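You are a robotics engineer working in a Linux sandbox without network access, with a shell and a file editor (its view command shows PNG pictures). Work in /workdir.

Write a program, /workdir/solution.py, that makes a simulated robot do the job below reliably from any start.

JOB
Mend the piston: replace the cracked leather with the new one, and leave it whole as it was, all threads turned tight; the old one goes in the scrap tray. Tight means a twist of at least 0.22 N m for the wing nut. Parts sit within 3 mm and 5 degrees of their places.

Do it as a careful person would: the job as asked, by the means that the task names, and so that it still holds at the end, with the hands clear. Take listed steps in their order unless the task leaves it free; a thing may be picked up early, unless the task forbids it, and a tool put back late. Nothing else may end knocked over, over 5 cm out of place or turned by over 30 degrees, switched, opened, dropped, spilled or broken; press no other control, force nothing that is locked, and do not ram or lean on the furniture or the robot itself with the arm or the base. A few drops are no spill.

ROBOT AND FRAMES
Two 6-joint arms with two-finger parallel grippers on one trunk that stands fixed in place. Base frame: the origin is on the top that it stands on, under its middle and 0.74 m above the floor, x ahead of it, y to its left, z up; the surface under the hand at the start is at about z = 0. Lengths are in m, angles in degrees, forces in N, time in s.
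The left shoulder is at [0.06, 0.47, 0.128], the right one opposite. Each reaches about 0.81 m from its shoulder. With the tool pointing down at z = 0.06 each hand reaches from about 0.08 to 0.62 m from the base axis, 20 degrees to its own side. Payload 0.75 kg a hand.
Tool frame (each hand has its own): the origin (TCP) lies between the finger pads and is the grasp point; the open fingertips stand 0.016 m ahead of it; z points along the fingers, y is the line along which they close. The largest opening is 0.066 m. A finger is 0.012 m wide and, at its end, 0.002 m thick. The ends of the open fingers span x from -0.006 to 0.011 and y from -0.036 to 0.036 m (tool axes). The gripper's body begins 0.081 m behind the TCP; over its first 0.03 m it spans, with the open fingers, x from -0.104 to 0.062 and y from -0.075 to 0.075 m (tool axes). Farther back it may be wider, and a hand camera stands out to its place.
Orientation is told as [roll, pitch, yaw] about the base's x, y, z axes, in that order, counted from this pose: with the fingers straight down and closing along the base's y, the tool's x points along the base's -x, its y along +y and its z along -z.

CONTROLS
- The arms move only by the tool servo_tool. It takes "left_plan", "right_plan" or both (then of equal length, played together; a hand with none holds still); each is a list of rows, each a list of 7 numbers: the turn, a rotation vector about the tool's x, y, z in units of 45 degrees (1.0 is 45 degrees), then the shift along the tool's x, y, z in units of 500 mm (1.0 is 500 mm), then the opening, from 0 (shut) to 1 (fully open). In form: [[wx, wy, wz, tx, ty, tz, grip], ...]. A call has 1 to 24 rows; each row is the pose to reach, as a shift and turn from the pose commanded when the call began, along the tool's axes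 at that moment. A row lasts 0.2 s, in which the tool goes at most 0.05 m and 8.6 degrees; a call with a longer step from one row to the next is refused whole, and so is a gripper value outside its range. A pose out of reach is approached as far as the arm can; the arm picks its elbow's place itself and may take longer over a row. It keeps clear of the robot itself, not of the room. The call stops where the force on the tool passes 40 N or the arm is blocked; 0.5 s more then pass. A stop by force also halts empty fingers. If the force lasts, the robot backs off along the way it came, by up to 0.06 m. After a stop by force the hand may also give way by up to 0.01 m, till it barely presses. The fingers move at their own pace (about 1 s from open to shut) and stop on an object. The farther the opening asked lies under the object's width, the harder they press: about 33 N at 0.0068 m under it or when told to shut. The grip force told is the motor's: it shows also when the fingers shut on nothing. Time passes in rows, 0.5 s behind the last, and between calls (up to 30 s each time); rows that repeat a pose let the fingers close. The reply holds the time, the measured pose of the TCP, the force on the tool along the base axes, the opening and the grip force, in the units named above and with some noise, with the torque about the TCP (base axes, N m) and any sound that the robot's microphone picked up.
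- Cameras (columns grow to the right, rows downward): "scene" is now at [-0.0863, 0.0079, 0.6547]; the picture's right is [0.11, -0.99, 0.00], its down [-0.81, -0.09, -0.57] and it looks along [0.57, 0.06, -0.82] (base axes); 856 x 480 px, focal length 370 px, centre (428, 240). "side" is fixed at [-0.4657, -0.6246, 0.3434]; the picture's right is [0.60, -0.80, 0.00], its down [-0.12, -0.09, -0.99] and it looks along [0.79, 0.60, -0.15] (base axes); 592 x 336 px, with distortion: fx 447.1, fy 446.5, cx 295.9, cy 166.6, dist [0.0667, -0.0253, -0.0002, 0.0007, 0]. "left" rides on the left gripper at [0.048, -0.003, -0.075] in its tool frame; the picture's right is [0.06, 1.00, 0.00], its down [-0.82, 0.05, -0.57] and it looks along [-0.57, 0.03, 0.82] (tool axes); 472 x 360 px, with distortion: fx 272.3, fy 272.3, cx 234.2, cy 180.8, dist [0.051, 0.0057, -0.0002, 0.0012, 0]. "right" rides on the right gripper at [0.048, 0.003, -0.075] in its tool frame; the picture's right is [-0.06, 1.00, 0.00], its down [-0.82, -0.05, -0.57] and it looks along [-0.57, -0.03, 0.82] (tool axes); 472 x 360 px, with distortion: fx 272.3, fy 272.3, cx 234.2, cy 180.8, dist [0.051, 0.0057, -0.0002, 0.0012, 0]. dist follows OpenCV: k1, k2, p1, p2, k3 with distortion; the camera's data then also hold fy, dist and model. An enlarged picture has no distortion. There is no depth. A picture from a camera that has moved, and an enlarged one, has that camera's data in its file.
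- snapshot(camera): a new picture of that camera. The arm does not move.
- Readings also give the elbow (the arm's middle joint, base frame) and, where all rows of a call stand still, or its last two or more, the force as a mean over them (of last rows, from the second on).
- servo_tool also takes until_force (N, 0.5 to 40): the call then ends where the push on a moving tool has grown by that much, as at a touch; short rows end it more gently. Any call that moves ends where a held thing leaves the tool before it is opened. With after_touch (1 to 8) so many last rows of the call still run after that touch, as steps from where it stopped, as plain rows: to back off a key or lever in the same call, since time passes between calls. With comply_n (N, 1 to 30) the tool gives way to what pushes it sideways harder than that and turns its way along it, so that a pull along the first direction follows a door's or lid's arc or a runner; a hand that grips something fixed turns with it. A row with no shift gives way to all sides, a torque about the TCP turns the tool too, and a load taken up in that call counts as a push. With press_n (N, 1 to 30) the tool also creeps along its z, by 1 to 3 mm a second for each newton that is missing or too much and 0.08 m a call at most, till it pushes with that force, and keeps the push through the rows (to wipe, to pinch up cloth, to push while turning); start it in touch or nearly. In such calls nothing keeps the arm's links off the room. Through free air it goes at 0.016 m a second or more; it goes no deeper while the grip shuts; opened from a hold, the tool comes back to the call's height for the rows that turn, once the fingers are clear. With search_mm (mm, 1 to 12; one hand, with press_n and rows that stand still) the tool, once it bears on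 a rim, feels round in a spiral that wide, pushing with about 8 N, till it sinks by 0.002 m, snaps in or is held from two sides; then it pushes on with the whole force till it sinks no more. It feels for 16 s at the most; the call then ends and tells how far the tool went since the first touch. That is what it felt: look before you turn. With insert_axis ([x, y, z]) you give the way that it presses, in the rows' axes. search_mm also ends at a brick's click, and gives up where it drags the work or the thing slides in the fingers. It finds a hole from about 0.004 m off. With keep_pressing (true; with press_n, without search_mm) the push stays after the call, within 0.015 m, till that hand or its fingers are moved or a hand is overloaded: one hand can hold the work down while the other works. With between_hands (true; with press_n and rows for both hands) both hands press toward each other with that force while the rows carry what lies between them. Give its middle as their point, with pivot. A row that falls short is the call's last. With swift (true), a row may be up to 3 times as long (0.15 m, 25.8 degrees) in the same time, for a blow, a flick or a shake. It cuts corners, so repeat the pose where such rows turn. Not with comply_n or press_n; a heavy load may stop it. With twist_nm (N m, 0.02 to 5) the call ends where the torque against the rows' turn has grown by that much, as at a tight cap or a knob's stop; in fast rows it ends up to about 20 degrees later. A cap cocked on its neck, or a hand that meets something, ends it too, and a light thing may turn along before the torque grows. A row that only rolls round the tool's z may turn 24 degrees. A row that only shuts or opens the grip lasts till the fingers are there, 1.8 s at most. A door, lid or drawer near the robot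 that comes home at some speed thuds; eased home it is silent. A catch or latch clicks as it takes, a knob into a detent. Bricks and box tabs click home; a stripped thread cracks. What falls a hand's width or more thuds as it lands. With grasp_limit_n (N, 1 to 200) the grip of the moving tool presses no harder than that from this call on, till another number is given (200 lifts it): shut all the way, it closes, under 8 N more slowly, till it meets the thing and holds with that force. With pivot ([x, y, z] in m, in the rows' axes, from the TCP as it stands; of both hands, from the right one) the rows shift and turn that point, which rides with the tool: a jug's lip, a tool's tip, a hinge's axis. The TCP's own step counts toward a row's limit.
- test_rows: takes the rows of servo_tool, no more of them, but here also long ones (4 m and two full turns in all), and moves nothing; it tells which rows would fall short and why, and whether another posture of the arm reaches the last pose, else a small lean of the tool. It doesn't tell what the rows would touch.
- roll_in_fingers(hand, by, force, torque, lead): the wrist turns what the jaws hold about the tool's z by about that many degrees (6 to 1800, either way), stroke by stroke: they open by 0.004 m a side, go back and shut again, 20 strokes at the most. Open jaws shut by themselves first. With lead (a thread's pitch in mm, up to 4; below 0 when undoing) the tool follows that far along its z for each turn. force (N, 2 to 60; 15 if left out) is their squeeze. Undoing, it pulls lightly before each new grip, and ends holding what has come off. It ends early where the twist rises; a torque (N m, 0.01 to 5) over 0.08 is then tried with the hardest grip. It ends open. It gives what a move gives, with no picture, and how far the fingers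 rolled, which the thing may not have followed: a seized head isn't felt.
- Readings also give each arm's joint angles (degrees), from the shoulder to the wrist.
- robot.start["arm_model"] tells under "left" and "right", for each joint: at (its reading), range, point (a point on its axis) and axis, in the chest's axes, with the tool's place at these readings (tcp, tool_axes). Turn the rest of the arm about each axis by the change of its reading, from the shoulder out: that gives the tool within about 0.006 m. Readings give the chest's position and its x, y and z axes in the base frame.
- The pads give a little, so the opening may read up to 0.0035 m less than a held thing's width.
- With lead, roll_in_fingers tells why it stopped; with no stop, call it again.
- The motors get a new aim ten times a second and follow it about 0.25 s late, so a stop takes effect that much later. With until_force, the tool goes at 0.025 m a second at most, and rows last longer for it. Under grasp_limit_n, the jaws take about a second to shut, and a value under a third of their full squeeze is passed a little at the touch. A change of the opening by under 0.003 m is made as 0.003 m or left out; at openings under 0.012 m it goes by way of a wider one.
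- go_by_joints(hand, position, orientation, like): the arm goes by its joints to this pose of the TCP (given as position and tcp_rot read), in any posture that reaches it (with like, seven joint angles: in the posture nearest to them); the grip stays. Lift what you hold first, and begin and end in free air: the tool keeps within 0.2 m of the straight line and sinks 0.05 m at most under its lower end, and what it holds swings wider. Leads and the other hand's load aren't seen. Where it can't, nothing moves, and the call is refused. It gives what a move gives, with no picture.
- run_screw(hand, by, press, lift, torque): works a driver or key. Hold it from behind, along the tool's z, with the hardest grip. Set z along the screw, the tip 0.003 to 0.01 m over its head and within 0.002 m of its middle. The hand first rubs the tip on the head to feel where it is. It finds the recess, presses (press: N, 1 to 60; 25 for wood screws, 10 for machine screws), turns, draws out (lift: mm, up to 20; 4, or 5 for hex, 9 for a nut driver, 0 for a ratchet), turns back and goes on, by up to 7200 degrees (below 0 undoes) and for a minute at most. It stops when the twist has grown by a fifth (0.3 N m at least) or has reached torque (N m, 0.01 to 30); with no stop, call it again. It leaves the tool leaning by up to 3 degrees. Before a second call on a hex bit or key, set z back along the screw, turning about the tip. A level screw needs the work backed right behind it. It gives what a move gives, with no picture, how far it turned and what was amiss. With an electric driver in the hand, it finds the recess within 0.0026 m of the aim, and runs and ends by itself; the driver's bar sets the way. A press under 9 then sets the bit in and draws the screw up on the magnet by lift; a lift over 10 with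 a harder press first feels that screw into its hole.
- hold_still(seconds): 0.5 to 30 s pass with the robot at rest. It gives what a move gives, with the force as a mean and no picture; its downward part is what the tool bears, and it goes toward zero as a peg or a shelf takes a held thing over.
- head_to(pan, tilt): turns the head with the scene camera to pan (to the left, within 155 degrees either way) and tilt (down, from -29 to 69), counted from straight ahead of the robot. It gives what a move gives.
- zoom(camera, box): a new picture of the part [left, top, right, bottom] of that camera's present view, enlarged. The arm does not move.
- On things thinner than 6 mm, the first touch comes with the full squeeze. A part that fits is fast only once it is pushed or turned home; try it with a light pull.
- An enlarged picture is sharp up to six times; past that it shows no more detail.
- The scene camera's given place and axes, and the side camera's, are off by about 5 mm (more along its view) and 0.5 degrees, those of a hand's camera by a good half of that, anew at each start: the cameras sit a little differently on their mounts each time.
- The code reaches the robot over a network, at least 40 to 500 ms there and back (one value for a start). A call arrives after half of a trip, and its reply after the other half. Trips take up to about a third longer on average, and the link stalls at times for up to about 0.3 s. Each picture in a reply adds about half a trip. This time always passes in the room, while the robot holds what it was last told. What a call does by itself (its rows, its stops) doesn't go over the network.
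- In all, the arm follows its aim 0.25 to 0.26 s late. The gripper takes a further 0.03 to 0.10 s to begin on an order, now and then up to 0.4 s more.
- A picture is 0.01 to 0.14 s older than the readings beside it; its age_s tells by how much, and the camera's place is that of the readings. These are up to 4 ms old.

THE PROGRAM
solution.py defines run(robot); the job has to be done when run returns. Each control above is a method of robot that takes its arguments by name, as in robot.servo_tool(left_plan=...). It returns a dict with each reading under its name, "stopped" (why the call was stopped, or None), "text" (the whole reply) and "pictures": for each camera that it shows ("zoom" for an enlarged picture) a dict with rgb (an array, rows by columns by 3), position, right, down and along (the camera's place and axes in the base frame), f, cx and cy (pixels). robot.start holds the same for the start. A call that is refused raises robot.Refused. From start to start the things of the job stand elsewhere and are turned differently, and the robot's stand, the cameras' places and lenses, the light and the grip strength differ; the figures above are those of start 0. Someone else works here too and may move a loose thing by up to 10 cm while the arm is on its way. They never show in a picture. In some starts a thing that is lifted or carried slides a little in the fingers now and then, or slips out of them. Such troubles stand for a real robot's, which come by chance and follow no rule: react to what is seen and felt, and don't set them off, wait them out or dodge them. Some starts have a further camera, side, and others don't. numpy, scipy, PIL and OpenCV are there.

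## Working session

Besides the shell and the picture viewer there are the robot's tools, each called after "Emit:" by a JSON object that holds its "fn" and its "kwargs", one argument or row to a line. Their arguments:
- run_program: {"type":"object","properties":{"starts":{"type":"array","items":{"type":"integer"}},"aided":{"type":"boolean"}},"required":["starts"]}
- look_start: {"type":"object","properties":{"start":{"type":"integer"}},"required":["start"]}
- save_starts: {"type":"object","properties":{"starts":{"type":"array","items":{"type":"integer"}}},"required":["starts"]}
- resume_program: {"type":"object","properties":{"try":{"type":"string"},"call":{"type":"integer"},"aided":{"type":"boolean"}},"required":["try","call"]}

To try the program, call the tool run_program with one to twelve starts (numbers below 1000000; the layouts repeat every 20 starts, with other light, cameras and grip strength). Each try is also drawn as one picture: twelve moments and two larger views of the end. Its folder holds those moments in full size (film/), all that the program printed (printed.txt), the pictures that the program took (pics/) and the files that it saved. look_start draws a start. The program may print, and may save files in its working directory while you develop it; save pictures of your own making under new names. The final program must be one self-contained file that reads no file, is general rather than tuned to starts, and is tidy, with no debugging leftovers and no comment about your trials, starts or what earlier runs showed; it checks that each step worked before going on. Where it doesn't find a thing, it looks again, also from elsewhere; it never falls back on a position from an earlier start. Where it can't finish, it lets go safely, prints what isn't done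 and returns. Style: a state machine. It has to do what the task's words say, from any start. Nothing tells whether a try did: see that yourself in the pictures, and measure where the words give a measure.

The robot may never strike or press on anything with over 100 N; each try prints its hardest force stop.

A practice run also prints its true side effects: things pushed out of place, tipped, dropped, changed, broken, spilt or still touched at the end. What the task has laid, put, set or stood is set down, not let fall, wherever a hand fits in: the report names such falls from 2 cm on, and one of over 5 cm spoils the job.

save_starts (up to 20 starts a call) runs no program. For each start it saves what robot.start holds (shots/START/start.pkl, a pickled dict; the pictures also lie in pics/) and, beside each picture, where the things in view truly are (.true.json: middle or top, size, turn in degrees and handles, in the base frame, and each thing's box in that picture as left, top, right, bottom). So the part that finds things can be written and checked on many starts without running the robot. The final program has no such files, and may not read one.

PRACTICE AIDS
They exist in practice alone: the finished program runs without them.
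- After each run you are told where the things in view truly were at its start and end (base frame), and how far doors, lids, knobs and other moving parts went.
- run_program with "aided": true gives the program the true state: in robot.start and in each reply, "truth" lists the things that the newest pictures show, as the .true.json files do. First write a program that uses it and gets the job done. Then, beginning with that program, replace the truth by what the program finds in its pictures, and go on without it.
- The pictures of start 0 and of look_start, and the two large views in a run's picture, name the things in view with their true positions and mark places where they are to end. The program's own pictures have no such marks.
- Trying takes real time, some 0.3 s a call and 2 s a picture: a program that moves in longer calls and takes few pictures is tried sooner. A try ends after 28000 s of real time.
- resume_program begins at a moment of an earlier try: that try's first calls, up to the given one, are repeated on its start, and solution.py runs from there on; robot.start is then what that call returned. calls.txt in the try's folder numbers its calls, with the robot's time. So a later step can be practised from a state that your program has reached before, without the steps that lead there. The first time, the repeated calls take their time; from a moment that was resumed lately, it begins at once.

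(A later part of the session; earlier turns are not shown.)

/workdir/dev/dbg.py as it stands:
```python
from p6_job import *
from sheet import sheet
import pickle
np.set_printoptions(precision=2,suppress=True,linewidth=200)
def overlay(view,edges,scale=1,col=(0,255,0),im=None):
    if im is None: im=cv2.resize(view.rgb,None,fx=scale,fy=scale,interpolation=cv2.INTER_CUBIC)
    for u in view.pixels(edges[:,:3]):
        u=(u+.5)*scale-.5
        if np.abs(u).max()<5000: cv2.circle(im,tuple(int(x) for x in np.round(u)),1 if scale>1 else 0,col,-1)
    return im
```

```bash
cd /workdir/dev; sed -n 1,330p p6_job.py
```

```text
from p5_bench import *


# ---------------------------------------------------------------- looking the bench over

class Lookout:
    """Finds things with the head's camera and enters them on the bench."""

    def __init__(self, robot, bench):
        self.robot, self.bench = robot, bench
        self.fix = Pose()       # from where the camera is told to be to where it is
        self.aim = self.whole = None

    def face(self, pan, tilt):
        if self.aim != (pan, tilt):
            self.robot.head_to(pan=pan, tilt=tilt)
            self.aim = (pan, tilt)
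        self.whole = self.view_of(self.robot.snapshot(camera="scene")["pictures"]["scene"])

    def view_of(self, picture):
        view = View(picture, self.fix * camera_pose(picture))
        view.screens = piston_members(self.bench.piston, self.bench.stacked()) if self.bench.piston else []
        return view

    def close_up(self, centre, radius):
        return self.view_of(zoom(self.robot, "scene", self.whole.pose.into(centre), radius))

    def survey(self, carried):
        """Looks for everything that is not in a hand, from other sides too if something is missing."""
        bench = self.bench
        wanted = None
        for pan, tilt in ((0, 55), (32, 50), (-32, 50), (0, 67)):
            self.face(pan, tilt)
            if wanted is None and (bench.piston or self.find_piston()):
                self.read_stack(carried)
                wanted = [part for part in bench.parts if part not in bench.stack + carried]
                bench.tray = bench.leaflet = None
            if wanted is not None:
                bench.tray = bench.tray or self.find_tray()
                bench.leaflet = bench.leaflet or self.find_leaflet()
                wanted = self.find_parts(wanted)
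                if bench.tray and not wanted:
                    return
        missing = ["piston"] if wanted is None else [part.name for part in wanted] + ["scrap tray"] * (not bench.tray)
        raise Trouble("not found: " + ", ".join(missing))

    def find_piston(self):
        bench, wide = self.bench, self.close_up([0.27, 0, 0.03], 0.26)
        round_parts = Shape([Raised(solid, at.p[2] / MM) for shape, at in [(ROD, Pose())] + bench.stacked() for solid in shape.solids])
        for _, guess in matches(wide, round_parts, table_grid(0.06, near=0.1, far=0.5, side=0.36), 0.04, [], 1.5)[:4]:
            view = self.close_up(guess.p + 0.05 * UP, 0.085)
            for _, block in matches(view, BLOCK, turned(guess.moved(rotation=-90 * DEG * UP), 3), 0.012, [(round_parts, guess)])[:1]:
                seen, borne = fit_piston(view, block, bench.stacked(), WIDE)
                if borne.mean() > 0.5:
                    bench.piston = upright([*seen.p[:2], 0], seen.yaw)
                    self.fix = Pose(bench.piston.p - seen.p) * self.fix
                    self.face(*self.aim)
                    return True
        return False

    def read_stack(self, carried):
        """Settles whether a part that went missing is on the rod."""
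        bench = self.bench
        lost = [part for part in bench.parts if part not in bench.stack + carried and not part.pose and part.handled]
        if lost:
            view = self.close_up(bench.on_rod(0.08).p, 0.07)
            view.screens = []
            options = [(bench.stack + extra, height) for extra in [[]] + [[part] for part in lost]
                       for height in (NUT_HEIGHTS if bench.nut in bench.stack + extra else [bench.nut_height])]
            bench.stack, bench.nut_height = max(options, key=lambda option: support(fit_piston(view, bench.piston, bench.stacked(*option))[1]))
            self.face(*self.aim)

    def find_tray(self):
        for guess in red_patches(self.whole):
            view = self.close_up(guess.p, 0.11)
            for _, pose in matches(view, TRAY, turned(guess, 3), 0.03, view.screens)[:1]:
                pose, borne = refine(view, TRAY, pose, spread_of(10, 1, 0.3, 5), view.screens)
                if borne > 0.35:
                    return upright([*pose.p[:2], 0], pose.yaw)
        return None

    def find_leaflet(self):
        guesses = [pose.moved(rotation=yaw * DEG * UP) for pose in table_grid(0.1, near=0.25, far=0.7) for yaw in range(-45, 46, 3)]
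        for score, pose in matches(self.whole, LEAFLET, guesses, 0.07, [])[:1]:
            if score > 0.4:
                return refine(self.whole, LEAFLET, pose, spread_of(20, 1, 0.2, 3), [])[0]
        return None

    def find_parts(self, wanted):
        """Finds these parts, first where they last stood. Gives those that are still missing."""
        missing = [part for part in wanted if not (part.pose and self.confirm(part, part.pose))]
        for part in missing:
            part.pose = None
        wide = self.close_up([0.25, 0.25 * np.tan(self.aim[0] * DEG), 0], 0.26) if missing else None
        for part in missing:
            found = matches(wide, HUB if part.shape is NUT else part.shape, table_grid(0.06), 0.04, wide.screens, 1.2)
            tried = [other.pose for other in self.bench.parts if other.pose]
            for _, guess in found:
                if len(tried) < 8 and all(norm((guess.p - pose.p)[:2]) > 0.025 for pose in tried):
                    tried.append(guess)
                    if self.confirm(part, guess):
                        break
        return [part for part in missing if not part.pose]

    def confirm(self, part, guess):
        view = self.close_up(guess.p + 0.01 * UP, 0.05)
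        pose, borne = find_standing(view, part.shape, [guess], 0.015, view.screens, spread_of(10, 1.5, 1, 5))
        if borne < 0.5 or (part.shape is CUP and is_orange(view, pose) != (part is self.bench.new)):
            return False
        part.pose = upright(pose.p, pose.yaw)
        return True


# ---------------------------------------------------------------- the job

class Job:
    """The state machine. Each state is a method that gives the next state, or None at the end."""

    MAX_TROUBLES = 14

    def __init__(self, robot):
        self.left, self.right = self.arms = [Arm(robot, side) for side in ("left", "right")]
        self.bench = Bench([arm.shoulder for arm in self.arms])
        self.lookout = Lookout(robot, self.bench)
        self.tight = False
        self.troubles = 0

    def run(self):
        state = self.survey
        while state:
            try:
                state = state()
            except Exception as trouble:
                print("Trouble:", trouble)
                self.troubles += 1
                state = self.recover if self.troubles <= self.MAX_TROUBLES else self.give_up
        print("Not done: " + "; ".join(self.undone()) if self.undone() else "The piston is mended.")

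    def undone(self):
        bench = self.bench
        items = [f"the {part.name} is not on the piston" for part in bench.mended if part not in bench.stack]
        items += ["the cracked leather is not in the tray"] * (not (bench.tray and bench.in_tray(bench.old.pose)))
        return items + ["the wing nut is not tight"] * (not self.tight)

    # states

    def survey(self):
        for arm in self.arms:
            self.rest(arm)
        self.lookout.survey([arm.load for arm in self.arms if arm.load])
        return self.decide

    def decide(self):
        bench = self.bench
        if any(arm.load for arm in self.arms):
            return self.deliver
        if bench.stack != bench.mended[:len(bench.stack)]:
            return self.unscrew if bench.stack[-1] is bench.nut else self.take_off
        if bench.stack != bench.mended or not bench.in_tray(bench.old.pose):
            return self.fetch
        return self.inspect if self.tight else self.tighten

    def deliver(self):
        bench, arm = self.bench, self.carrier()
        if arm.load is bench.old:
            return self.scrap if bench.stance_to_put(arm, self.tray_places()) else self.park
        due = bench.stack + [arm.load] == bench.mended[:len(bench.stack) + 1]
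        askew = arm.held.lean > (4 if arm.load is bench.nut else 8) * DEG
        crosswise = arm.load is bench.nut and abs(arm.held.R[0, 1]) < np.cos(12 * DEG)
        return self.fit if due and arm is self.left and not (askew or crosswise or arm.misfit) else self.park

    def unscrew(self):
        bench, arm = self.bench, self.left
        self.tight = False
        self.grip_nut(-60 * DEG)
        loose = bench.nut_height > THREAD_TOP - MM and self.nut_lifts()
        for stroke in range(24):
            if loose:
                self.lift_off(bench.nut)
                return self.deliver
            if stroke:
                self.regrip_nut(-np.pi, look=stroke == 1)
            angle = 90 * DEG - arm.q[5]
            arm.roll(angle, PITCH * angle / (2 * np.pi))
            bench.nut_height += PITCH * angle / (2 * np.pi)
            loose = bench.nut_height > THREAD_TOP + 0.25 * MM and self.nut_lifts()
        raise Trouble("the wing nut does not come off")

    def take_off(self):
        bench, arm = self.bench, self.left
        part = bench.stack[-1]
        grasp = part.grasp(bench.on_rod(part.seat), self.yaw_at_piston())
        self.over_piston(grasp.yaw)
        arm.jaws(part.opening)
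        self.reach(arm, grasp.at_height(ROD_TIP + TIP + 0.004), along=3 * MM)
        self.reach(arm, grasp)
        self.close_on(arm, part, part.width)
        self.lift_off(part)
        return self.deliver

    def park(self):
        bench, arm = self.bench, self.carrier()
        part = arm.load
        self.look_in_hand(arm)
        taker = self.left if part is not bench.old else self.right if arm is self.left else self.left
        self.set_down(arm, bench.free_spot(arm, taker))
        return self.decide

    def scrap(self):
        bench, arm = self.bench, self.carrier()
        self.look_in_hand(arm)
        stance = bench.stance_to_put(arm, self.tray_places())
        if not stance:
            raise Trouble("the tray is out of reach")
        place, yaw = bench.tray.inverse() * stance.hand, stance.hand.yaw
        bench.travel(arm, arm.within_reach(pointing_down(upright(bench.tray.p, yaw).out([-0.035, 0, 0.12]), yaw)))
        view = hand_view(arm, bench.tray.p, 0.12)
        guesses = [bench.tray.moved(z * MM * UP, yaw * DEG * UP) for z in (-6, 0, 6) for yaw in (-4, -2, 0, 2, 4)]
        fits = [refine(view, TRAY, pose, spread_of(10, 5, 1, 3), view.screens) for _, pose in matches(view, TRAY, guesses, 0.025, view.screens)[:3]]
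        tray, borne = best_fit(fits)
        if borne < 0.35:
            raise Trouble("the tray is not where it was")
        bench.tray = upright(tray.p, tray.yaw)
        self.set_down(arm, bench.tray * place)
        return self.survey

    def fetch(self):
        bench = self.bench
        part = bench.old if not bench.in_tray(bench.old.pose) else bench.mended[len(bench.stack)]
        arms = self.arms[::-1] if part is bench.old and bench.tray.p[1] < 0.05 else self.arms
        arm = next((arm for arm in arms if bench.stance_to_take(arm, part, part.pose)), None)
        if not arm:
            raise Trouble(f"no hand can get at the {part.name}")
        self.make_ready(arm)
        stance = self.home_in(arm, part)
        self.reach(arm, stance.hand, across=1.5 * MM)
        self.close_on(arm, part, stance.span)
        self.take(arm, part, part.pose)
        arm.move(arm.within_reach(arm.pose.moved(HOVER * UP)))
        self.look_in_hand(arm)
        return self.deliver

    def fit(self):
        bench, arm = self.bench, self.left
        part = arm.load
        seat = THREAD_TOP if part is bench.nut else part.seat
        at, arm.misfit = self.lined_up(part), True
        for nudge in ((0, 0), (0, 0), (2, 0), (-2, 0), (0, 2), (0, -2)):
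            self.aim_at_rod(at)
            hand = at.moved([*np.array(nudge) * MM, 0]) * arm.held.inverse()
            self.reach(arm, hand.moved((ROD_TIP + 0.006) * UP), across=0.5 * MM, along=2 * MM)
            arm.press(hand.moved(max(ROD_TIP - 0.011, seat - 0.002) * UP), step=0.003)
            if (arm.pose * arm.held).p[2] < ROD_TIP - (1.7 if part is bench.nut else 5) * MM:
                break
            arm.move(arm.pose.moved(0.014 * UP), step=0.01)
        else:
            raise Trouble(f"the {part.name} does not go on the rod")
        if part is bench.nut:
            arm.load, bench.nut_height = None, THREAD_TOP
            bench.stack.append(part)
            return self.screw_down
        for _ in range(3):
            if arm.press(hand.moved((seat - 0.004) * UP), step=0.007) < 0.009:
                break
        else:
            raise Trouble(f"the {part.name} sticks on the rod")
        arm.release(part.opening)
        bench.stack.append(part)
        arm.move(arm.pose.at_height(ROD_TIP + TIP + 0.012), step=0.015)
        self.over_piston(arm.pose.yaw)
        return self.decide

    def tighten(self):
        self.grip_nut(60 * DEG)
        return self.screw_down

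    def screw_down(self):
        bench, arm = self.bench, self.left
        for stroke in range(26):
            before = arm.q[5]
            angle = -90 * DEG - before
            near = bench.nut_height < bench.nut.seat + PITCH
            stopped = arm.roll(angle, PITCH * angle / (2 * np.pi), (11 if near else 22) * DEG, twist_nm=0.2)
            bench.nut_height = max(bench.nut.seat, bench.nut_height + PITCH * (arm.q[5] - before) / (2 * np.pi))
            if stopped or arm.torque[2] > 0.25:
                return self.pull_tight
            self.regrip_nut(np.pi, look=stroke in (1, 13, 19))
        raise Trouble("the wing nut does not seat")

    def pull_tight(self):
        arm, readings = self.left, [0.0]
        while arm.q[5] > -165 * DEG and min(readings[-2:]) < TIGHT:
            arm.roll(0.0 if readings[-1] >= TIGHT else -2.5 * DEG, rest=2)
            readings.append(arm.torque[2])
        self.tight = min(readings[-2:]) >= TIGHT
        arm.slacken()
        arm.release()
        arm.move(arm.within_reach(arm.pose.at_height(OVER_ROD)), step=0.015)
        if not self.tight:
            raise Trouble("the wing nut is not tight yet")
        return self.decide

    def inspect(self):
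        bench = self.bench
        self.over_piston(self.yaw_at_piston())
        if self.see_nut().p[2] > bench.nut.seat + 2 * MM:
            print("The wing nut is tight before it is down.")
            self.troubles += 1
            return self.unscrew if self.troubles <= self.MAX_TROUBLES else self.give_up
        self.survey()
        return self.decide if self.undone() else None

    def recover(self):
        """Gets both hands free and clear of things; a part that is still held stays in the hand."""
        for arm in self.arms:
            if arm.grip == 0:
                arm.jaws(0)
                if not (arm.load and arm.grips()):
                    arm.release(min(OPEN, arm.gap + 0.012) if arm.gap > 0.01 else 0.03)
            self.withdraw(arm)
        return self.survey

    def give_up(self):
        """Sets down what is held and takes the hands away. Each step is tried even if the one before failed."""
        for arm in self.arms:
            for step in (self.withdraw, self.put_aside, self.lower, Arm.release, self.rest):
                try:
                    step(arm)
                except Exception as trouble:
                    print("Trouble:", trouble)
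```

```bash
cd /workdir/dev; sed -n 330,600p p6_job.py; cat tail.py build.py ed.py
```

```text
                    print("Trouble:", trouble)

    # getting about

    def carrier(self):
        return self.left if self.left.load else self.right

    def rest(self, arm):
        home = pointing_down([arm.shoulder[0] + 0.24, arm.shoulder[1], 0.22])
        if norm(arm.pose.p - home.p) > 0.02:
            self.withdraw(arm)
            if not self.bench.piston and arm.pose.p[0] > home.p[0]:
                home = home.at_height(arm.pose.p[2])
            self.bench.travel(arm, home.at_height(max(home.p[2], 0.3 * (not self.bench.piston))))

    def withdraw(self, arm):
        """Rises straight up, off the rod or from among the things on the table."""
        pose, piston = arm.pose, self.bench.piston
        on_rod = piston and norm((pose.p - piston.p)[:2]) < 0.03
        height = ROD_TIP + TIP + 0.025 if on_rod else 0.065
        if pose.p[2] < height - 0.005:
            arm.move(arm.within_reach(pose.at_height(height)), step=0.012, free=False)

    def make_ready(self, arm):
        """Sends the other arm out of the way and, the first time, calibrates this one."""
        self.rest(self.right if arm is self.left else self.left)
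        if not arm.calibrated:
            self.calibrate(arm)

    def reach(self, arm, goal, across=0.8 * MM, along=1.0 * MM):
        arm.move(goal, step=0.015)
        if not (arm.settle(goal, across, along) or arm.settle(goal, across + MM, along + 1.5 * MM, 4)):
            raise Trouble(f"the {arm.side} hand does not get to its place")

    def yaw_at_piston(self):
        return self.left.bearing(self.bench.piston.p) + 60 * DEG

    def over_piston(self, yaw):
        arm = self.left
        self.make_ready(arm)
        self.bench.travel(arm, arm.within_reach(pointing_down(self.bench.on_rod(OVER_ROD).p, yaw)))
        if arm.grip < 1:
            arm.jaws(OPEN)
        self.sight(arm)

    # looking with the hands' cameras

    def calibrate(self, arm):
        """Learns how the camera sits on the hand, and how the hand truly stands to the piston."""
        piston = self.bench.piston
        arm.jaws(OPEN)
        for back, height in ((0.05, 0.21), (0.09, 0.2), (0.02, 0.22)):
            yaw = arm.bearing(piston.p)
            self.bench.travel(arm, arm.within_reach(pointing_down(upright(piston.p, yaw).out([-back, 0, height]), yaw)))
            arm.mount = arm.read_mount
            shift, borne = fit_fingertips(hand_view(arm, arm.pose.out([0, 0, 0.01]), 0.034), arm.gap)
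            if borne > 0.5:
                arm.mount = arm.mount.moved(shift)
            if self.try_sight(arm, WIDE) and borne > 0.5:
                break
        else:
            raise Trouble(f"the {arm.side} hand's camera does not show the piston")
        self.sight(arm)
        if arm is self.left:
            self.centre_jaws(arm)
        arm.calibrated = True

    def centre_jaws(self, arm):
        """Two sights with only the wrist turned between them tell how the jaws sit on its axis."""
        piston = self.bench.piston
        self.bench.travel(arm, arm.within_reach(pointing_down(self.bench.on_rod(OVER_ROD).p, arm.bearing(piston.p) + 75 * DEG)))
        self.sight(arm)
        first = arm.pose.R
        arm.roll(-150 * DEG)
        error = self.sight(arm)
        slip = np.linalg.lstsq((arm.pose.R - first)[:2, :2], np.c_[error[:2], error[3:5]], rcond=None)[0]
        pose = arm.pose
        arm.jaw = arm.jaw * Pose([*slip[:, 0], 0], turn([*slip[:, 1], 0]))
        arm.correct(arm.pose.error_to(pose))

    def try_sight(self, arm, spread=NEAR):
        """Corrects the arm by a look at the piston. Gives the error that was found, or None."""
        bench = self.bench
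        view = hand_view(arm, bench.on_rod(0.06).p, 0.11 if spread is WIDE else 0.075)
        seen, borne = fit_piston(view, bench.piston, bench.stacked(), spread)
        if len(borne) < 60 or borne.mean() < 0.5:
            return None
        error = view.hand.error_to(bench.piston * seen.inverse() * view.hand)
        arm.correct(error)
        return list(error)

    def sight(self, arm):
        error = self.try_sight(arm) or (self.try_sight(arm, WIDE) and self.try_sight(arm))
        if not error:
            raise Trouble("the piston does not look as it should")
        return np.array(error)

    def see_nut(self):
        """The nut's pose on the rod."""
        bench, arm = self.bench, self.left
        view = hand_view(arm, bench.on_rod(0.125).p, 0.036)
        guesses = [pose for z in NUT_HEIGHTS for pose in turned(bench.on_rod(z), 6)]
        fits = [refine(view, NUT, pose, spread_of(0.7, 3, 0.5, 5), view.screens)
                for _, pose in matches(view, NUT, guesses, 1.5 * MM, view.screens)[:3]]
        pose, borne = best_fit(fits)
        if borne < 0.4:
            raise Trouble("the wing nut is not seen on the rod")
        bench.nut_height = float(np.clip(pose.p[2], bench.nut.seat, THREAD_TOP))
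        return pose

    def look_in_hand(self, arm):
        view = hand_view(arm, (arm.pose * arm.held).out([0, 0, arm.load.height * 0.6]), arm.load.radius + 0.011)
        held, borne = find_held(view, arm.load.shape, arm.held)
        if borne > 0.4:
            arm.held = held
        return borne > 0.4

    def home_in(self, arm, part):
        """Comes down to just over a part on the table, following it by sight. Gives the stance for the grasp."""
        for _ in range(4):
            stance = self.bench.stance_to_take(arm, part, part.pose)
            if not stance:
                raise Trouble(f"the {arm.side} hand cannot get at the {part.name}")
            arm.jaws(stance.opening)
            self.bench.travel(arm, stance.hand.moved(HOVER * UP), part)
            if self.still_there(arm, part, stance):
                self.reach(arm, stance.hand.moved((part.height - part.grip + 0.008) * UP), across=3 * MM, along=3 * MM)
                if self.still_there(arm, part, stance):
                    self.reach(arm, stance.hand.moved((part.height - part.grip + 0.003) * UP), across=1.2 * MM, along=2.5 * MM)
                    return stance
                arm.move(arm.within_reach(arm.pose.moved(0.03 * UP)))
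        raise Trouble(f"the {part.name} does not keep still")

    def still_there(self, arm, part, stance):
        """Looks at the part and moves the stance with it. False if it is so far off as to need a new stance."""
        view = hand_view(arm, part.pose.p + 0.01 * UP, 0.055)
        pose, borne = find_standing(view, part.shape, around(part.pose, 0.018, 1), 0.011, view.screens, spread_of(10, 3, 1, 5))
        if borne < 0.5:
            raise Trouble(f"the {part.name} is not where it was")
        shift, swing = pose.p - part.pose.p, wrap(pose.yaw - part.pose.yaw, np.pi) * (part.shape is NUT)
        stance.hand, part.pose = stance.hand.moved(shift, swing * UP), upright(pose.p, part.pose.yaw + swing)
        return norm(shift) < 0.012 and abs(swing) < 12 * DEG

    def lined_up(self, part):
        """How the held part is to stand over the rod, so that the arm has it easy."""
        bench, arm = self.bench, self.left
        wish = 90 * DEG if part is bench.nut else 60 * DEG

        def cost(at):
            hand = at.moved(0.13 * UP) * arm.held.inverse()
            spare = min(arm.spare(hand), arm.spare(self.past_rod(at)) + 0.006)
            return abs(arm.roll_at(hand) - wish) + 200 * max(0.0, 0.002 - spare)
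        return min(turned(bench.piston, 5, 360), key=cost)

    def past_rod(self, at):
        """The hand's pose from which its camera sees the rod's end behind the held part."""
        hand = at.moved((ROD_TIP + 0.022) * UP) * self.left.held.inverse()
        return hand.moved(turn(hand.yaw * UP) @ [0.031, 0, 0])

    def aim_at_rod(self, at):
        """Looks at the part in the fingers and at the rod's end, and brings the one over the other."""
        arm, piston = self.left, self.bench.piston
        self.bench.travel(arm, arm.within_reach(self.past_rod(at)))
        if not self.look_in_hand(arm):
            raise Trouble(f"the {arm.load.name} is not seen in the hand")
        view = hand_view(arm, piston.p + ROD_TIP * UP, 0.045)
        for score, seen in matches(view, ROD_END, [piston], 4.5 * MM, view.screens, 1.5):
            if score > 0.3:
                arm.correct(np.r_[piston.p - seen.p, 0, 0, 0])
        arm.move(at.moved((ROD_TIP + 0.018) * UP) * arm.held.inverse())

    # handling

    def close_on(self, arm, part, span):
        arm.jaws(0)
        arm.span, part.handled = span, True
        if not arm.grips():
            raise Trouble(f"the fingers have not got the {part.name}")

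    def take(self, arm, part, at):
        arm.load, arm.held, part.pose = part, arm.pose.inverse() * at, None
        arm.held.p[1], arm.misfit = 0.0, False

    def lift_off(self, part):
        bench, arm = self.bench, self.left
        at = bench.on_rod(part.seat)
        if part is bench.nut:
            at = upright(arm.pose.p - (part.grip + TIP) * UP, arm.pose.yaw + 90 * DEG)
        self.take(arm, part, at)
        bench.stack.remove(part)
        for _ in range(5):
            arm.move(upright(bench.on_rod(ROD_TIP + 0.016).p, at.yaw) * arm.held.inverse(), step=0.008)
            self.look_in_hand(arm)
            if (arm.pose * arm.held).p[2] > ROD_TIP + 0.006:
                return
        raise Trouble(f"the {part.name} sticks on the rod")

    def set_down(self, arm, hand):
        """Puts the load on the table or in the tray, where it would be with the hand at this pose."""
        part, place = arm.load, hand * arm.held
        self.bench.travel(arm, hand.moved(HOVER * UP))
        self.look_in_hand(arm)
        place = upright(place.p, place.yaw)
        hand = place * arm.held.inverse()
        self.reach(arm, hand.moved(0.008 * UP), across=2 * MM, along=3 * MM)
        for depth in (0.004, 0.008, 0.012):
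            if arm.press(hand.moved(-depth * UP)) > 2.2 * MM:
                break
        else:
            raise Trouble(f"nothing takes the {part.name}'s weight")
        at = arm.pose * arm.held
        arm.release(min(OPEN, arm.span + 0.016))
        part.pose = upright([*at.p[:2], place.p[2]], at.yaw)
        arm.move(arm.within_reach(arm.pose.moved(HOVER * UP)))

    def put_aside(self, arm):
        if arm.load and arm.grips():
            self.set_down(arm, self.bench.free_spot(arm, arm))

    def lower(self, arm):
        """Takes the load straight down until something bears it."""
        while arm.load and arm.grips() and arm.pose.p[2] > 0.01:
            if arm.press(arm.pose.moved(-0.008 * UP)) > 0.004:
                break

    def tray_places(self):
        return [self.bench.tray * Pose([x, 0, TRAY_FLOOR]) for x in (0, -0.012, 0.012)]

    def nut_grasp(self, yaw):
        return self.bench.nut.grasp(self.bench.on_rod(min(self.bench.nut_height, THREAD_TOP)), yaw)

    def grip_nut(self, roll):
        """Takes the nut by its hub, between the wings, with the wrist about at this angle."""
        bench, arm = self.bench, self.left
        wish = arm.bearing(bench.piston.p) + roll
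        self.over_piston(wish)
        yaw = wish + wrap(self.see_nut().yaw + 90 * DEG - wish, np.pi)
        bench.travel(arm, arm.within_reach(pointing_down(bench.on_rod(OVER_ROD).p, yaw)))
        self.reach(arm, self.nut_grasp(yaw))
        self.close_on(arm, bench.nut, bench.nut.width)

    def regrip_nut(self, back, look):
        arm = self.left
        arm.jaws(OPEN)
        arm.roll(back)
        yaw = arm.pose.yaw
        if look:
            wish = yaw - 0.3 * arm.q[5]
            yaw = wish + wrap(self.see_nut().yaw + 90 * DEG - wish, np.pi)
            arm.roll(yaw - arm.pose.yaw)
        arm.settle(self.nut_grasp(yaw), 1.2 * MM, 1.2 * MM)
        self.close_on(arm, self.bench.nut, self.bench.nut.width)

    def nut_lifts(self):
        """A light pull tells whether the nut is off its thread."""
        arm = self.left
        return arm.press(arm.pose.moved(0.007 * UP)) > -3.5 * MM and arm.grips()


def run(robot):
    Job(robot).run()
# ---- development tail
import pickle, time, traceback
np.set_printoptions(precision=1, suppress=True, linewidth=220)
LOG=open('log.txt','w'); REC=[]; CTX={}
def log(*a): print('%.0f'%CTX.get('t',0),*a,file=LOG,flush=True)
NAMES={'spreader':'brass spreader','weight':'iron valve weight'}
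def keep(tag,view,**kw):
    v=View.__new__(View); v.__dict__.update(view.__dict__); v.tensors={}; v.fields={}; v.screens=[]
    ok,buf=cv2.imencode('.png',view.rgb); d=dict(v.__dict__); d['rgb']=buf
    for k in ('pose','hand'): d[k]=d[k] and (d[k].p,d[k].R)
    REC.append(dict(tag=tag,t=CTX.get('t'),view=d,**kw)); return len(REC)-1
def pz(p): return p and (p.p,p.R)
def drawn(view,shape,pose,screens): return view.pixels(placed(shape.outline(pose,view.pose.p,screens),pose)[:,:3]).astype(np.float32) if pose else np.zeros((0,2))
SH={id(CUP):'CUP',id(NUT):'NUT',id(WEIGHT):'WEIGHT',id(SPREADER):'SPREADER',id(TRAY):'TRAY',id(LEAFLET):'LEAFLET'}
def tru(name):
    t=[t for t in CTX.get('truth') or [] if t['name']==NAMES.get(name,name) and 'centre' in t]
    return t and (np.array(t[0]['centre'])*1e3,t[0]['yaw'],t[0]['tilt'])
def hook():
    g=globals()
    fp,fs,fh,ff,rf=fit_piston,find_standing,find_held,fit_fingertips,refine
    def fit_piston_(view,piston,stack,spread=NEAR):
        wide=spread is WIDE; seen,b=fp(view,piston,stack,spread); e=piston.error_to(seen)
        i=keep('piston',view,px=view.pixels(seen.out(np.vstack(piston_edges(view,seen,stack))[:,:3])).astype(np.float32),pose=pz(piston),n=len(stack))
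        log('  #%d piston'%i,'wide'*wide,e[:3]*1e3,e[3:]/DEG,len(b),b.mean().round(2) if len(b) else 0); return seen,b
    def find_standing_(view,shape,guesses,reach,screens,spread,*a):
        if a: return fs(view,shape,guesses,reach,screens,spread,*a)
        CTX['in']=1; p,b=fs(view,shape,guesses,reach,screens,spread); CTX['in']=0; q=guesses[len(guesses)//2]
        i=keep('stand '+SH[id(shape)],view,px=drawn(view,shape,p,screens),pose=pz(q))
        log('  #%d stand'%i,SH[id(shape)],'hand' if view.hand else 'scene',p and (p.p*1e3),p and (p.p-q.p)*1e3,p and round(p.yaw/DEG),round(b,2)); return p,b
    def find_held_(view,shape,held):
        CTX['in']=1; h,b=fh(view,shape,held); CTX['in']=0; e=held.error_to(h)
        i=keep('held '+SH[id(shape)],view,px=drawn(view,shape,view.hand*h,view.screens[:1]),pose=pz(held),gap=CTX['gap'])
        log('  #%d held'%i,SH[id(shape)],h.p*1e3,'d',e[:3]*1e3,e[3:]/DEG,round(b,2)); return h,b
    def fit_fingertips_(view,gap):
        x,b=ff(view,gap); log('  #%d tips'%keep('tips',view),x*1e3,round(b,2)); return x,b
    def refine_(view,shape,pose,spread,screens):
        p,b=rf(view,shape,pose,spread,screens)
        if not CTX.get('in'):
            i=keep('refine '+SH[id(shape)],view,px=drawn(view,shape,p,screens),pose=pz(pose)) if not REC or REC[-1]['t']!=CTX['t'] else len(REC)-1
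            log('  #%d refine'%i,SH[id(shape)],p.p*1e3,round(p.yaw/DEG,1),round(b,2))
        return p,b
    mt=matches
    def matches_(view,shape,*a,**k):
        r=mt(view,shape,*a,**k)
        if shape is ROD_END: log('  #%d rodend'%keep('rodend',view,px=drawn(view,shape,r[0][1],view.screens) if r else []),r and (r[0][1].p-a[0][0].p)*1e3,round(r[0][0],2) if r else 0)
        return r
    g['matches']=matches_
    g.update(fit_piston=fit_piston_,find_standing=find_standing_,find_held=find_held_,fit_fingertips=fit_fingertips_,refine=refine_)
    rd=Arm.read
    def read(self,reply):
        rd(self,reply); CTX['t']=reply['time_s']; CTX['gap']=self.gap; CTX['n']=CTX.get('n',0)
        extra=[l for l in reply['text'].split('\n') if not l.startswith(('left','right','chest','head','time','stops so far'))]
        if extra and reply is not self.robot.start: log('  !!',self.side,'call',CTX['n'],extra,'gap',self.gap)
        if reply is not self.robot.start and np.abs(self.force).max()>22: log('  !F',self.side,self.force,self.pose.p*1e3)
    Arm.read=read
    def wrapm(cls,name,after):
        f=getattr(cls,name)
        def w(self,*a,**k):
            r=f(self,*a,**k); after(self,a,r); return r
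        w.__name__=name; setattr(cls,name,w)
    wrapm(Arm,'press',lambda A,a,r: log('  press',A.side,(A.pose*A.held if A.load else A.pose).p*1e3,'left %.1f'%(r*1e3),'F',A.force))
    wrapm(Arm,'jaws',lambda A,a,r: A.grip==0 and log('  shut',A.side,A.pose.p*1e3,'yaw %.0f lean %.1f q6 %.0f'%(A.pose.yaw/DEG,A.pose.lean/DEG,A.q[5]/DEG),A.gap))
    wrapm(Arm,'roll',lambda A,a,r: A.grip==0 and log('  roll %.0f'%(a[0]/DEG),A.pose.p*1e3,'q6 %.1f Tz %.2f'%(A.q[5]/DEG,A.torque[2]),A.gap))
    wrapm(Arm,'settle',lambda A,a,r: r or log('  unsettled',A.side,A.pose.error_to(a[0])[:3]*1e3,A.bias[1:3]/DEG,A.drag[1:3]))
    for n in 'survey unscrew take_off park scrap fetch fit tighten screw_down pull_tight inspect recover give_up'.split():
        def mk(n,f):
            def w(self):
                b=self.bench; log(n.upper(),'call',CTX['n'],[a.load and a.load.name for a in self.arms],len(b.stack),'cpu %.0f'%time.process_time())
                try: return f(self)
                except Exception as e:
                    log('TROUBLE',repr(e),'call',CTX['n'],[f'{x.name}:{x.lineno}' for x in traceback.extract_tb(e.__traceback__)][1:]); raise
            return w
        setattr(Job,n,mk(n,getattr(Job,n)))
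CALLS=[]; REPLAY=None
def pack(r): return {**r,'pictures':{k:{**p,'rgb':cv2.imencode('.png',np.ascontiguousarray(p['rgb']))[1]} for k,p in (r.get('pictures') or {}).items()}}
def unpack(r): return {**r,'pictures':{k:{**p,'rgb':cv2.imdecode(p['rgb'],1)} for k,p in r['pictures'].items()}}
class Proxy:
    def __init__(s,r):
        s._r=r; s.Refused=r.Refused; s.old=pickle.load(open(f'/workdir/runs/{REPLAY[0]}/calls.pkl','rb'))[:REPLAY[1]+1] if REPLAY else []
        s.start=unpack(s.old[0][2]) if s.old else r.start; CALLS.append(('start',{},pack(s.start)))
    def __getattr__(s,n):
        def w(**k):
            i=CTX.get('n',0)+1
            if i<len(s.old):
                assert s.old[i][0]==n,(i,n,s.old[i][0]); r=unpack(s.old[i][2]); CALLS.append(s.old[i])
            else:
                r=getattr(s._r,n)(**k); CALLS.append((n,k,pack(r if n!='servo_tool' else {**r,'pictures':{}})))
            CTX['n']=i
            if n in('zoom','snapshot') and r.get('truth') is not None:
                T={t['name']:(t['centre'],t['yaw'],t['tilt']) for t in r['truth'] if 'centre' in t}; old=CTX.setdefault('T',{})
                for name,t in T.items():
                    if name not in old or np.abs(np.subtract(t[0],old[name][0])).max()>.0015 or abs(t[2]-old[name][2])>2: log('    true',name,np.array(t[0])*1e3,t[1],t[2]); old[name]=t
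            return r
        return w
def run(robot):
    hook()
    try: Job(Proxy(robot)).run()
    finally:
        log('END calls',CTX['n'],'cpu %.0f'%time.process_time()); pickle.dump(REC,open('rec.pkl','wb')); pickle.dump(CALLS,open('calls.pkl','wb'))
import re,sys,glob
parts=sorted(glob.glob('/workdir/dev/p[1-9]_*.py'))
head=open('/workdir/dev/head.txt').read()
s=head+'\n\n'.join(re.sub(r'^from p\d_\w+ import \*\n+','',open(p).read()).rstrip()+'\n' for p in parts)
if len(sys.argv)>1: s+='\n\n'+open('/workdir/dev/tail.py').read()
if len(sys.argv)>2: s=s.replace('REPLAY=None',f'REPLAY=({sys.argv[2]!r},{sys.argv[3]})')
open('/workdir/solution.py','w').write(s); print(len(s.splitlines()),'lines')
def sub(f,a,b):
    f='/workdir/dev/'+{1:'p1_arm.py',2:'p2_shapes.py',3:'p3_things.py',4:'p4_see.py',5:'p5_bench.py',6:'p6_job.py'}.get(f,f)
    s=open(f).read(); assert s.count(a)==1,(f,s.count(a),a); open(f,'w').write(s.replace(a,b))
```

```bash
cd /workdir/dev; cat lg.py rec.py summ.py; ls ../runs/018_start33; grep -n "TROUBLE\|!!" ../runs/018_start33/log.txt | head -8; grep -n "TROUBLE\|!!" ../runs/018_start37/log.txt | head -8
```

```text
import sys,re
d=sys.argv[1]; a,b=(float(x) for x in sys.argv[2:4]); skip=sys.argv[4] if len(sys.argv)>4 else 'refine (TRAY|LEAF)|scene'
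for l in open(f'/workdir/runs/{d}/log.txt'):
    if a<=float(l.split()[0])<=b and not re.search(skip,l): print(re.sub(r' +',' ',l.rstrip())[:190].replace('[ ','[').replace(' ]',']'))
from dbg import *
import sys,re
def load(d):
    R=pickle.load(open(f'/workdir/runs/{d}/rec.pkl','rb'))
    for r in R:
        v=View.__new__(View); v.__dict__.update(r['view']); v.rgb=cv2.imdecode(v.rgb,1); v.pose=Pose(*v.pose); v.hand=v.hand and Pose(*v.hand); r['view']=v
        if r.get('pose'): r['pose']=Pose(*r['pose'])
    return R
if __name__=='__main__':
    ims=[];labels=[]
    for spec in sys.argv[2:]:
        d,pat=spec.split(':'); R=load(d)
        idx=[int(i) for i in pat.split(',')] if pat[0].isdigit() or pat[0]=='-' else [i for i,r in enumerate(R) if re.search(pat,r['tag'])]
        for i in idx:
            r=R[i]; im=cv2.resize(r['view'].rgb,None,fx=2,fy=2,interpolation=cv2.INTER_CUBIC)
            for u in r.get('px',[]):
                if np.abs(u).max()<3000: cv2.circle(im,tuple(int(x) for x in np.round((u+.5)*2-.5)),1,(0,255,0),-1)
            h,w=im.shape[:2]; W=int(h*1.31); ims.append(im[:,(w-W)//2:(w-W)//2+W] if w>W+4 else im); labels.append(f"{d[4:]} {i} {r['tag']}")
    c=int(sys.argv[1]); sheet(ims,'/workdir/pics/a.png',cols=c,w=min(620,1600//c),labels=labels)
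import sys,re,glob,collections
for d in sorted(sum([glob.glob(f'/workdir/runs/{a}*') for a in sys.argv[1:]],[]),key=lambda d:(d.split('_start')[0],int(d.split('_start')[1]))):
    L=open(d+'/log.txt').read().split('\n'); M=collections.defaultdict(list); best={}
    for l in L:
        m=re.search(r'#(\d+) (piston wide|piston|held \w+|stand \w+ \w+|refine \w+|tips|rodend).* ([\d.]+)$',l)
        if m: k=(m[2],m[1]); best[k]=max(best.get(k,0),float(m[3]))
    for (k,i),v in best.items():
        k=k.replace('refine ','').replace('stand ','').replace('piston','P').replace('held ','h'); k=re.sub(r'(\w)[A-Z]+ (h|s)\w+',r'\2\1',k)
        M[k[:2] if k[0]=='h' and len(k)==2 else ('in'+k[1] if k[0]=='h' else k[:4])].append((v,i))
    low=' '.join(f'{k}:{min(v)[0]}#{min(v)[1]}' for k,v in sorted(M.items()) if min(v)[0]<.62 and not(k[0]=='s' and min(v)[0]<.42))
    T=[re.search(r"\(.(.*?).\) call",l)[1][:28] for l in L if 'TROUBLE' in l]
    tz=[float(l.split()[-2]) for l in L if 'Tz' in l]
    print(d.split('/')[-1].replace('_start','/'),low,'| uns',sum('unsettled' in l for l in L),'F',sum('!F' in l for l in L),'stop',[l.split()[0] for l in L if 'passed its' in l or 'blocked' in l],'Tz',tz[-2:],T or '')
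calls.pkl
calls.txt
film
film.png
log.txt
pics
printed.txt
rec.pkl
solution.py
49:192   !! left call 100 ['heard: thud', 'stopped in row 8 (left hand): the held thing left the tool; the commanded pose is now the measured one'] gap 0.0
50:192 TROUBLE Trouble('the wing nut has left the left hand') call 100 ['park:1175', 'set_down:1499', 'travel:970', 'move:289', 'follow:267']
90:200 TROUBLE Trouble('not found: wing nut') call 146 ['survey:1119', 'survey:1014']
129:200 TROUBLE Trouble('not found: wing nut') call 190 ['survey:1119', 'survey:1014']
168:200 TROUBLE Trouble('not found: wing nut') call 234 ['survey:1119', 'survey:1014']
207:200 TROUBLE Trouble('not found: wing nut') call 278 ['survey:1119', 'survey:1014']
246:200 TROUBLE Trouble('not found: wing nut') call 322 ['survey:1119', 'survey:1014']
285:200 TROUBLE Trouble('not found: wing nut') call 366 ['survey:1119', 'survey:1014']
116:404   !! left call 234 ['stopped in row 6 (left hand): the held thing left the tool; the commanded pose is now the measured one'] gap 0.0
117:404 TROUBLE Trouble('the spreader has left the left hand') call 234 ['fit:1218', 'aim_at_rod:1461', 'travel:970', 'move:289', 'follow:267']
157:525   !! left call 313 ['stopped in row 8 (left hand): the held thing left the tool; the commanded pose is now the measured one'] gap 0.0
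158:525 TROUBLE Trouble('the wing nut has left the left hand') call 313 ['fit:1218', 'aim_at_rod:1461', 'travel:970', 'move:289', 'follow:267']
198:533 TROUBLE Trouble('not found: wing nut') call 360 ['survey:1119', 'survey:1014']
237:533 TROUBLE Trouble('not found: wing nut') call 404 ['survey:1119', 'survey:1014']
276:533 TROUBLE Trouble('not found: wing nut') call 448 ['survey:1119', 'survey:1014']
315:533 TROUBLE Trouble('not found: wing nut') call 492 ['survey:1119', 'survey:1014']
```

```bash
cd /workdir/runs; grep -H "has left\|held thing\|slip" 01[5-8]*/log.txt | cut -c1-260 | head -60
```

```text
015_start10/log.txt:211   !! left call 107 ['stopped in row 5 (left hand): the held thing left the tool; the commanded pose is now the measured one'] gap 0.0
015_start10/log.txt:211 TROUBLE Trouble('the weight has left the left hand') call 107 ['take_off:1116', 'lift_off:1427', 'w:1542', 'press:286', 'move:273', 'follow:248']
015_start10/log.txt:497   !! left call 266 ['stopped in row 7 (left hand): the held thing left the tool; the commanded pose is now the measured one'] gap 0.0
015_start10/log.txt:497 TROUBLE Trouble('the spreader has left the left hand') call 266 ['fetch:1159', 'move:273', 'follow:248']
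015_start8/log.txt:281   !! left call 165 ['stopped in row 9 (left hand): the held thing left the tool; the commanded pose is now the measured one'] gap 0.0
015_start8/log.txt:281 TROUBLE Trouble('the spreader has left the left hand') call 165 ['park:1124', 'set_down:1438', 'travel:922', 'move:273', 'follow:248']
016_start14/log.txt:474   !! left call 250 ['stopped in row 7 (left hand): the held thing left the tool; the commanded pose is now the measured one'] gap 0.0
016_start14/log.txt:474 TROUBLE Trouble('the weight has left the left hand') call 250 ['fetch:1197', 'move:288', 'follow:266']
017_start20/log.txt:162   !! left call 91 ['stopped in row 7 (left hand): the held thing left the tool; the commanded pose is now the measured one'] gap 0.0
017_start20/log.txt:162 TROUBLE Trouble('the wing nut has left the left hand') call 91 ['unscrew:1150', 'lift_off:1484', 'move:288', 'follow:266']
017_start20/log.txt:302   !! left call 175 ['stopped in row 9 (left hand): the held thing left the tool; the commanded pose is now the measured one'] gap 0.0
017_start20/log.txt:302 TROUBLE Trouble('the cracked leather has left the left hand') call 175 ['take_off:1164', 'lift_off:1484', 'move:288', 'follow:266']
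017_start21/log.txt:177   !! left call 94 ['stopped in row 7 (left hand): the held thing left the tool; the commanded pose is now the measured one'] gap 0.0
017_start21/log.txt:177 TROUBLE Trouble('the wing nut has left the left hand') call 94 ['unscrew:1150', 'lift_off:1484', 'move:288', 'follow:266']
017_start21/log.txt:609   !! left call 346 ['stopped in row 7 (left hand): the held thing left the tool; the commanded pose is now the measured one'] gap 0.0
017_start21/log.txt:609 TROUBLE Trouble('the weight has left the left hand') call 346 ['fit:1215', 'aim_at_rod:1454', 'travel:970', 'move:288', 'follow:266']
017_start26/log.txt:506   !! left call 272 ['stopped in row 6 (left hand): the held thing left the tool; the commanded pose is now the measured one'] gap 0.0
017_start26/log.txt:506 TROUBLE Trouble('the wing nut has left the left hand') call 272 ['fetch:1205', 'move:288', 'follow:266']
017_start26/log.txt:543   !! left call 294 ['stopped in row 5 (left hand): the held thing left the tool; the commanded pose is now the measured one'] gap 0.0
017_start26/log.txt:543 TROUBLE Trouble('the wing nut has left the left hand') call 294 ['fit:1215', 'aim_at_rod:1454', 'travel:970', 'move:288', 'follow:266']
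017_start30/log.txt:473   !! left call 256 ['stopped in row 4 (left hand): the held thing left the tool; the commanded pose is now the measured one'] gap 0.0
017_start30/log.txt:473 TROUBLE Trouble('the weight has left the left hand') call 256 ['fit:1215', 'aim_at_rod:1454', 'travel:970', 'move:288', 'follow:266']
017_start31/log.txt:200   !! left call 87 ['stopped in row 7 (left hand): the held thing left the tool; the commanded pose is now the measured one'] gap 0.0
017_start31/log.txt:200 TROUBLE Trouble('the wing nut has left the left hand') call 87 ['unscrew:1150', 'lift_off:1484', 'move:288', 'follow:266']
018_start33/log.txt:192   !! left call 100 ['heard: thud', 'stopped in row 8 (left hand): the held thing left the tool; the commanded pose is now the measured one'] gap 0.0
018_start33/log.txt:192 TROUBLE Trouble('the wing nut has left the left hand') call 100 ['park:1175', 'set_down:1499', 'travel:970', 'move:289', 'follow:267']
018_start37/log.txt:404   !! left call 234 ['stopped in row 6 (left hand): the held thing left the tool; the commanded pose is now the measured one'] gap 0.0
018_start37/log.txt:404 TROUBLE Trouble('the spreader has left the left hand') call 234 ['fit:1218', 'aim_at_rod:1461', 'travel:970', 'move:289', 'follow:267']
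018_start37/log.txt:525   !! left call 313 ['stopped in row 8 (left hand): the held thing left the tool; the commanded pose is now the measured one'] gap 0.0
018_start37/log.txt:525 TROUBLE Trouble('the wing nut has left the left hand') call 313 ['fit:1218', 'aim_at_rod:1461', 'travel:970', 'move:289', 'follow:267']
018_start39/log.txt:196   !! left call 86 ['stopped in row 6 (left hand): the held thing left the tool; the commanded pose is now the measured one'] gap 0.0
018_start39/log.txt:196 TROUBLE Trouble('the wing nut has left the left hand') call 86 ['unscrew:1148', 'lift_off:1490', 'move:289', 'follow:267']
018_start39/log.txt:244   !! left call 109 ['stopped in row 6 (left hand): the held thing left the tool; the commanded pose is now the measured one'] gap 0.0
018_start39/log.txt:244 TROUBLE Trouble('the wing nut has left the left hand') call 109 ['unscrew:1148', 'lift_off:1490', 'move:289', 'follow:267']
018_start39/log.txt:295   !! left call 132 ['stopped in row 6 (left hand): the held thing left the tool; the commanded pose is now the measured one'] gap 0.0
018_start39/log.txt:295 TROUBLE Trouble('the wing nut has left the left hand') call 132 ['unscrew:1148', 'lift_off:1490', 'move:289', 'follow:267']
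```

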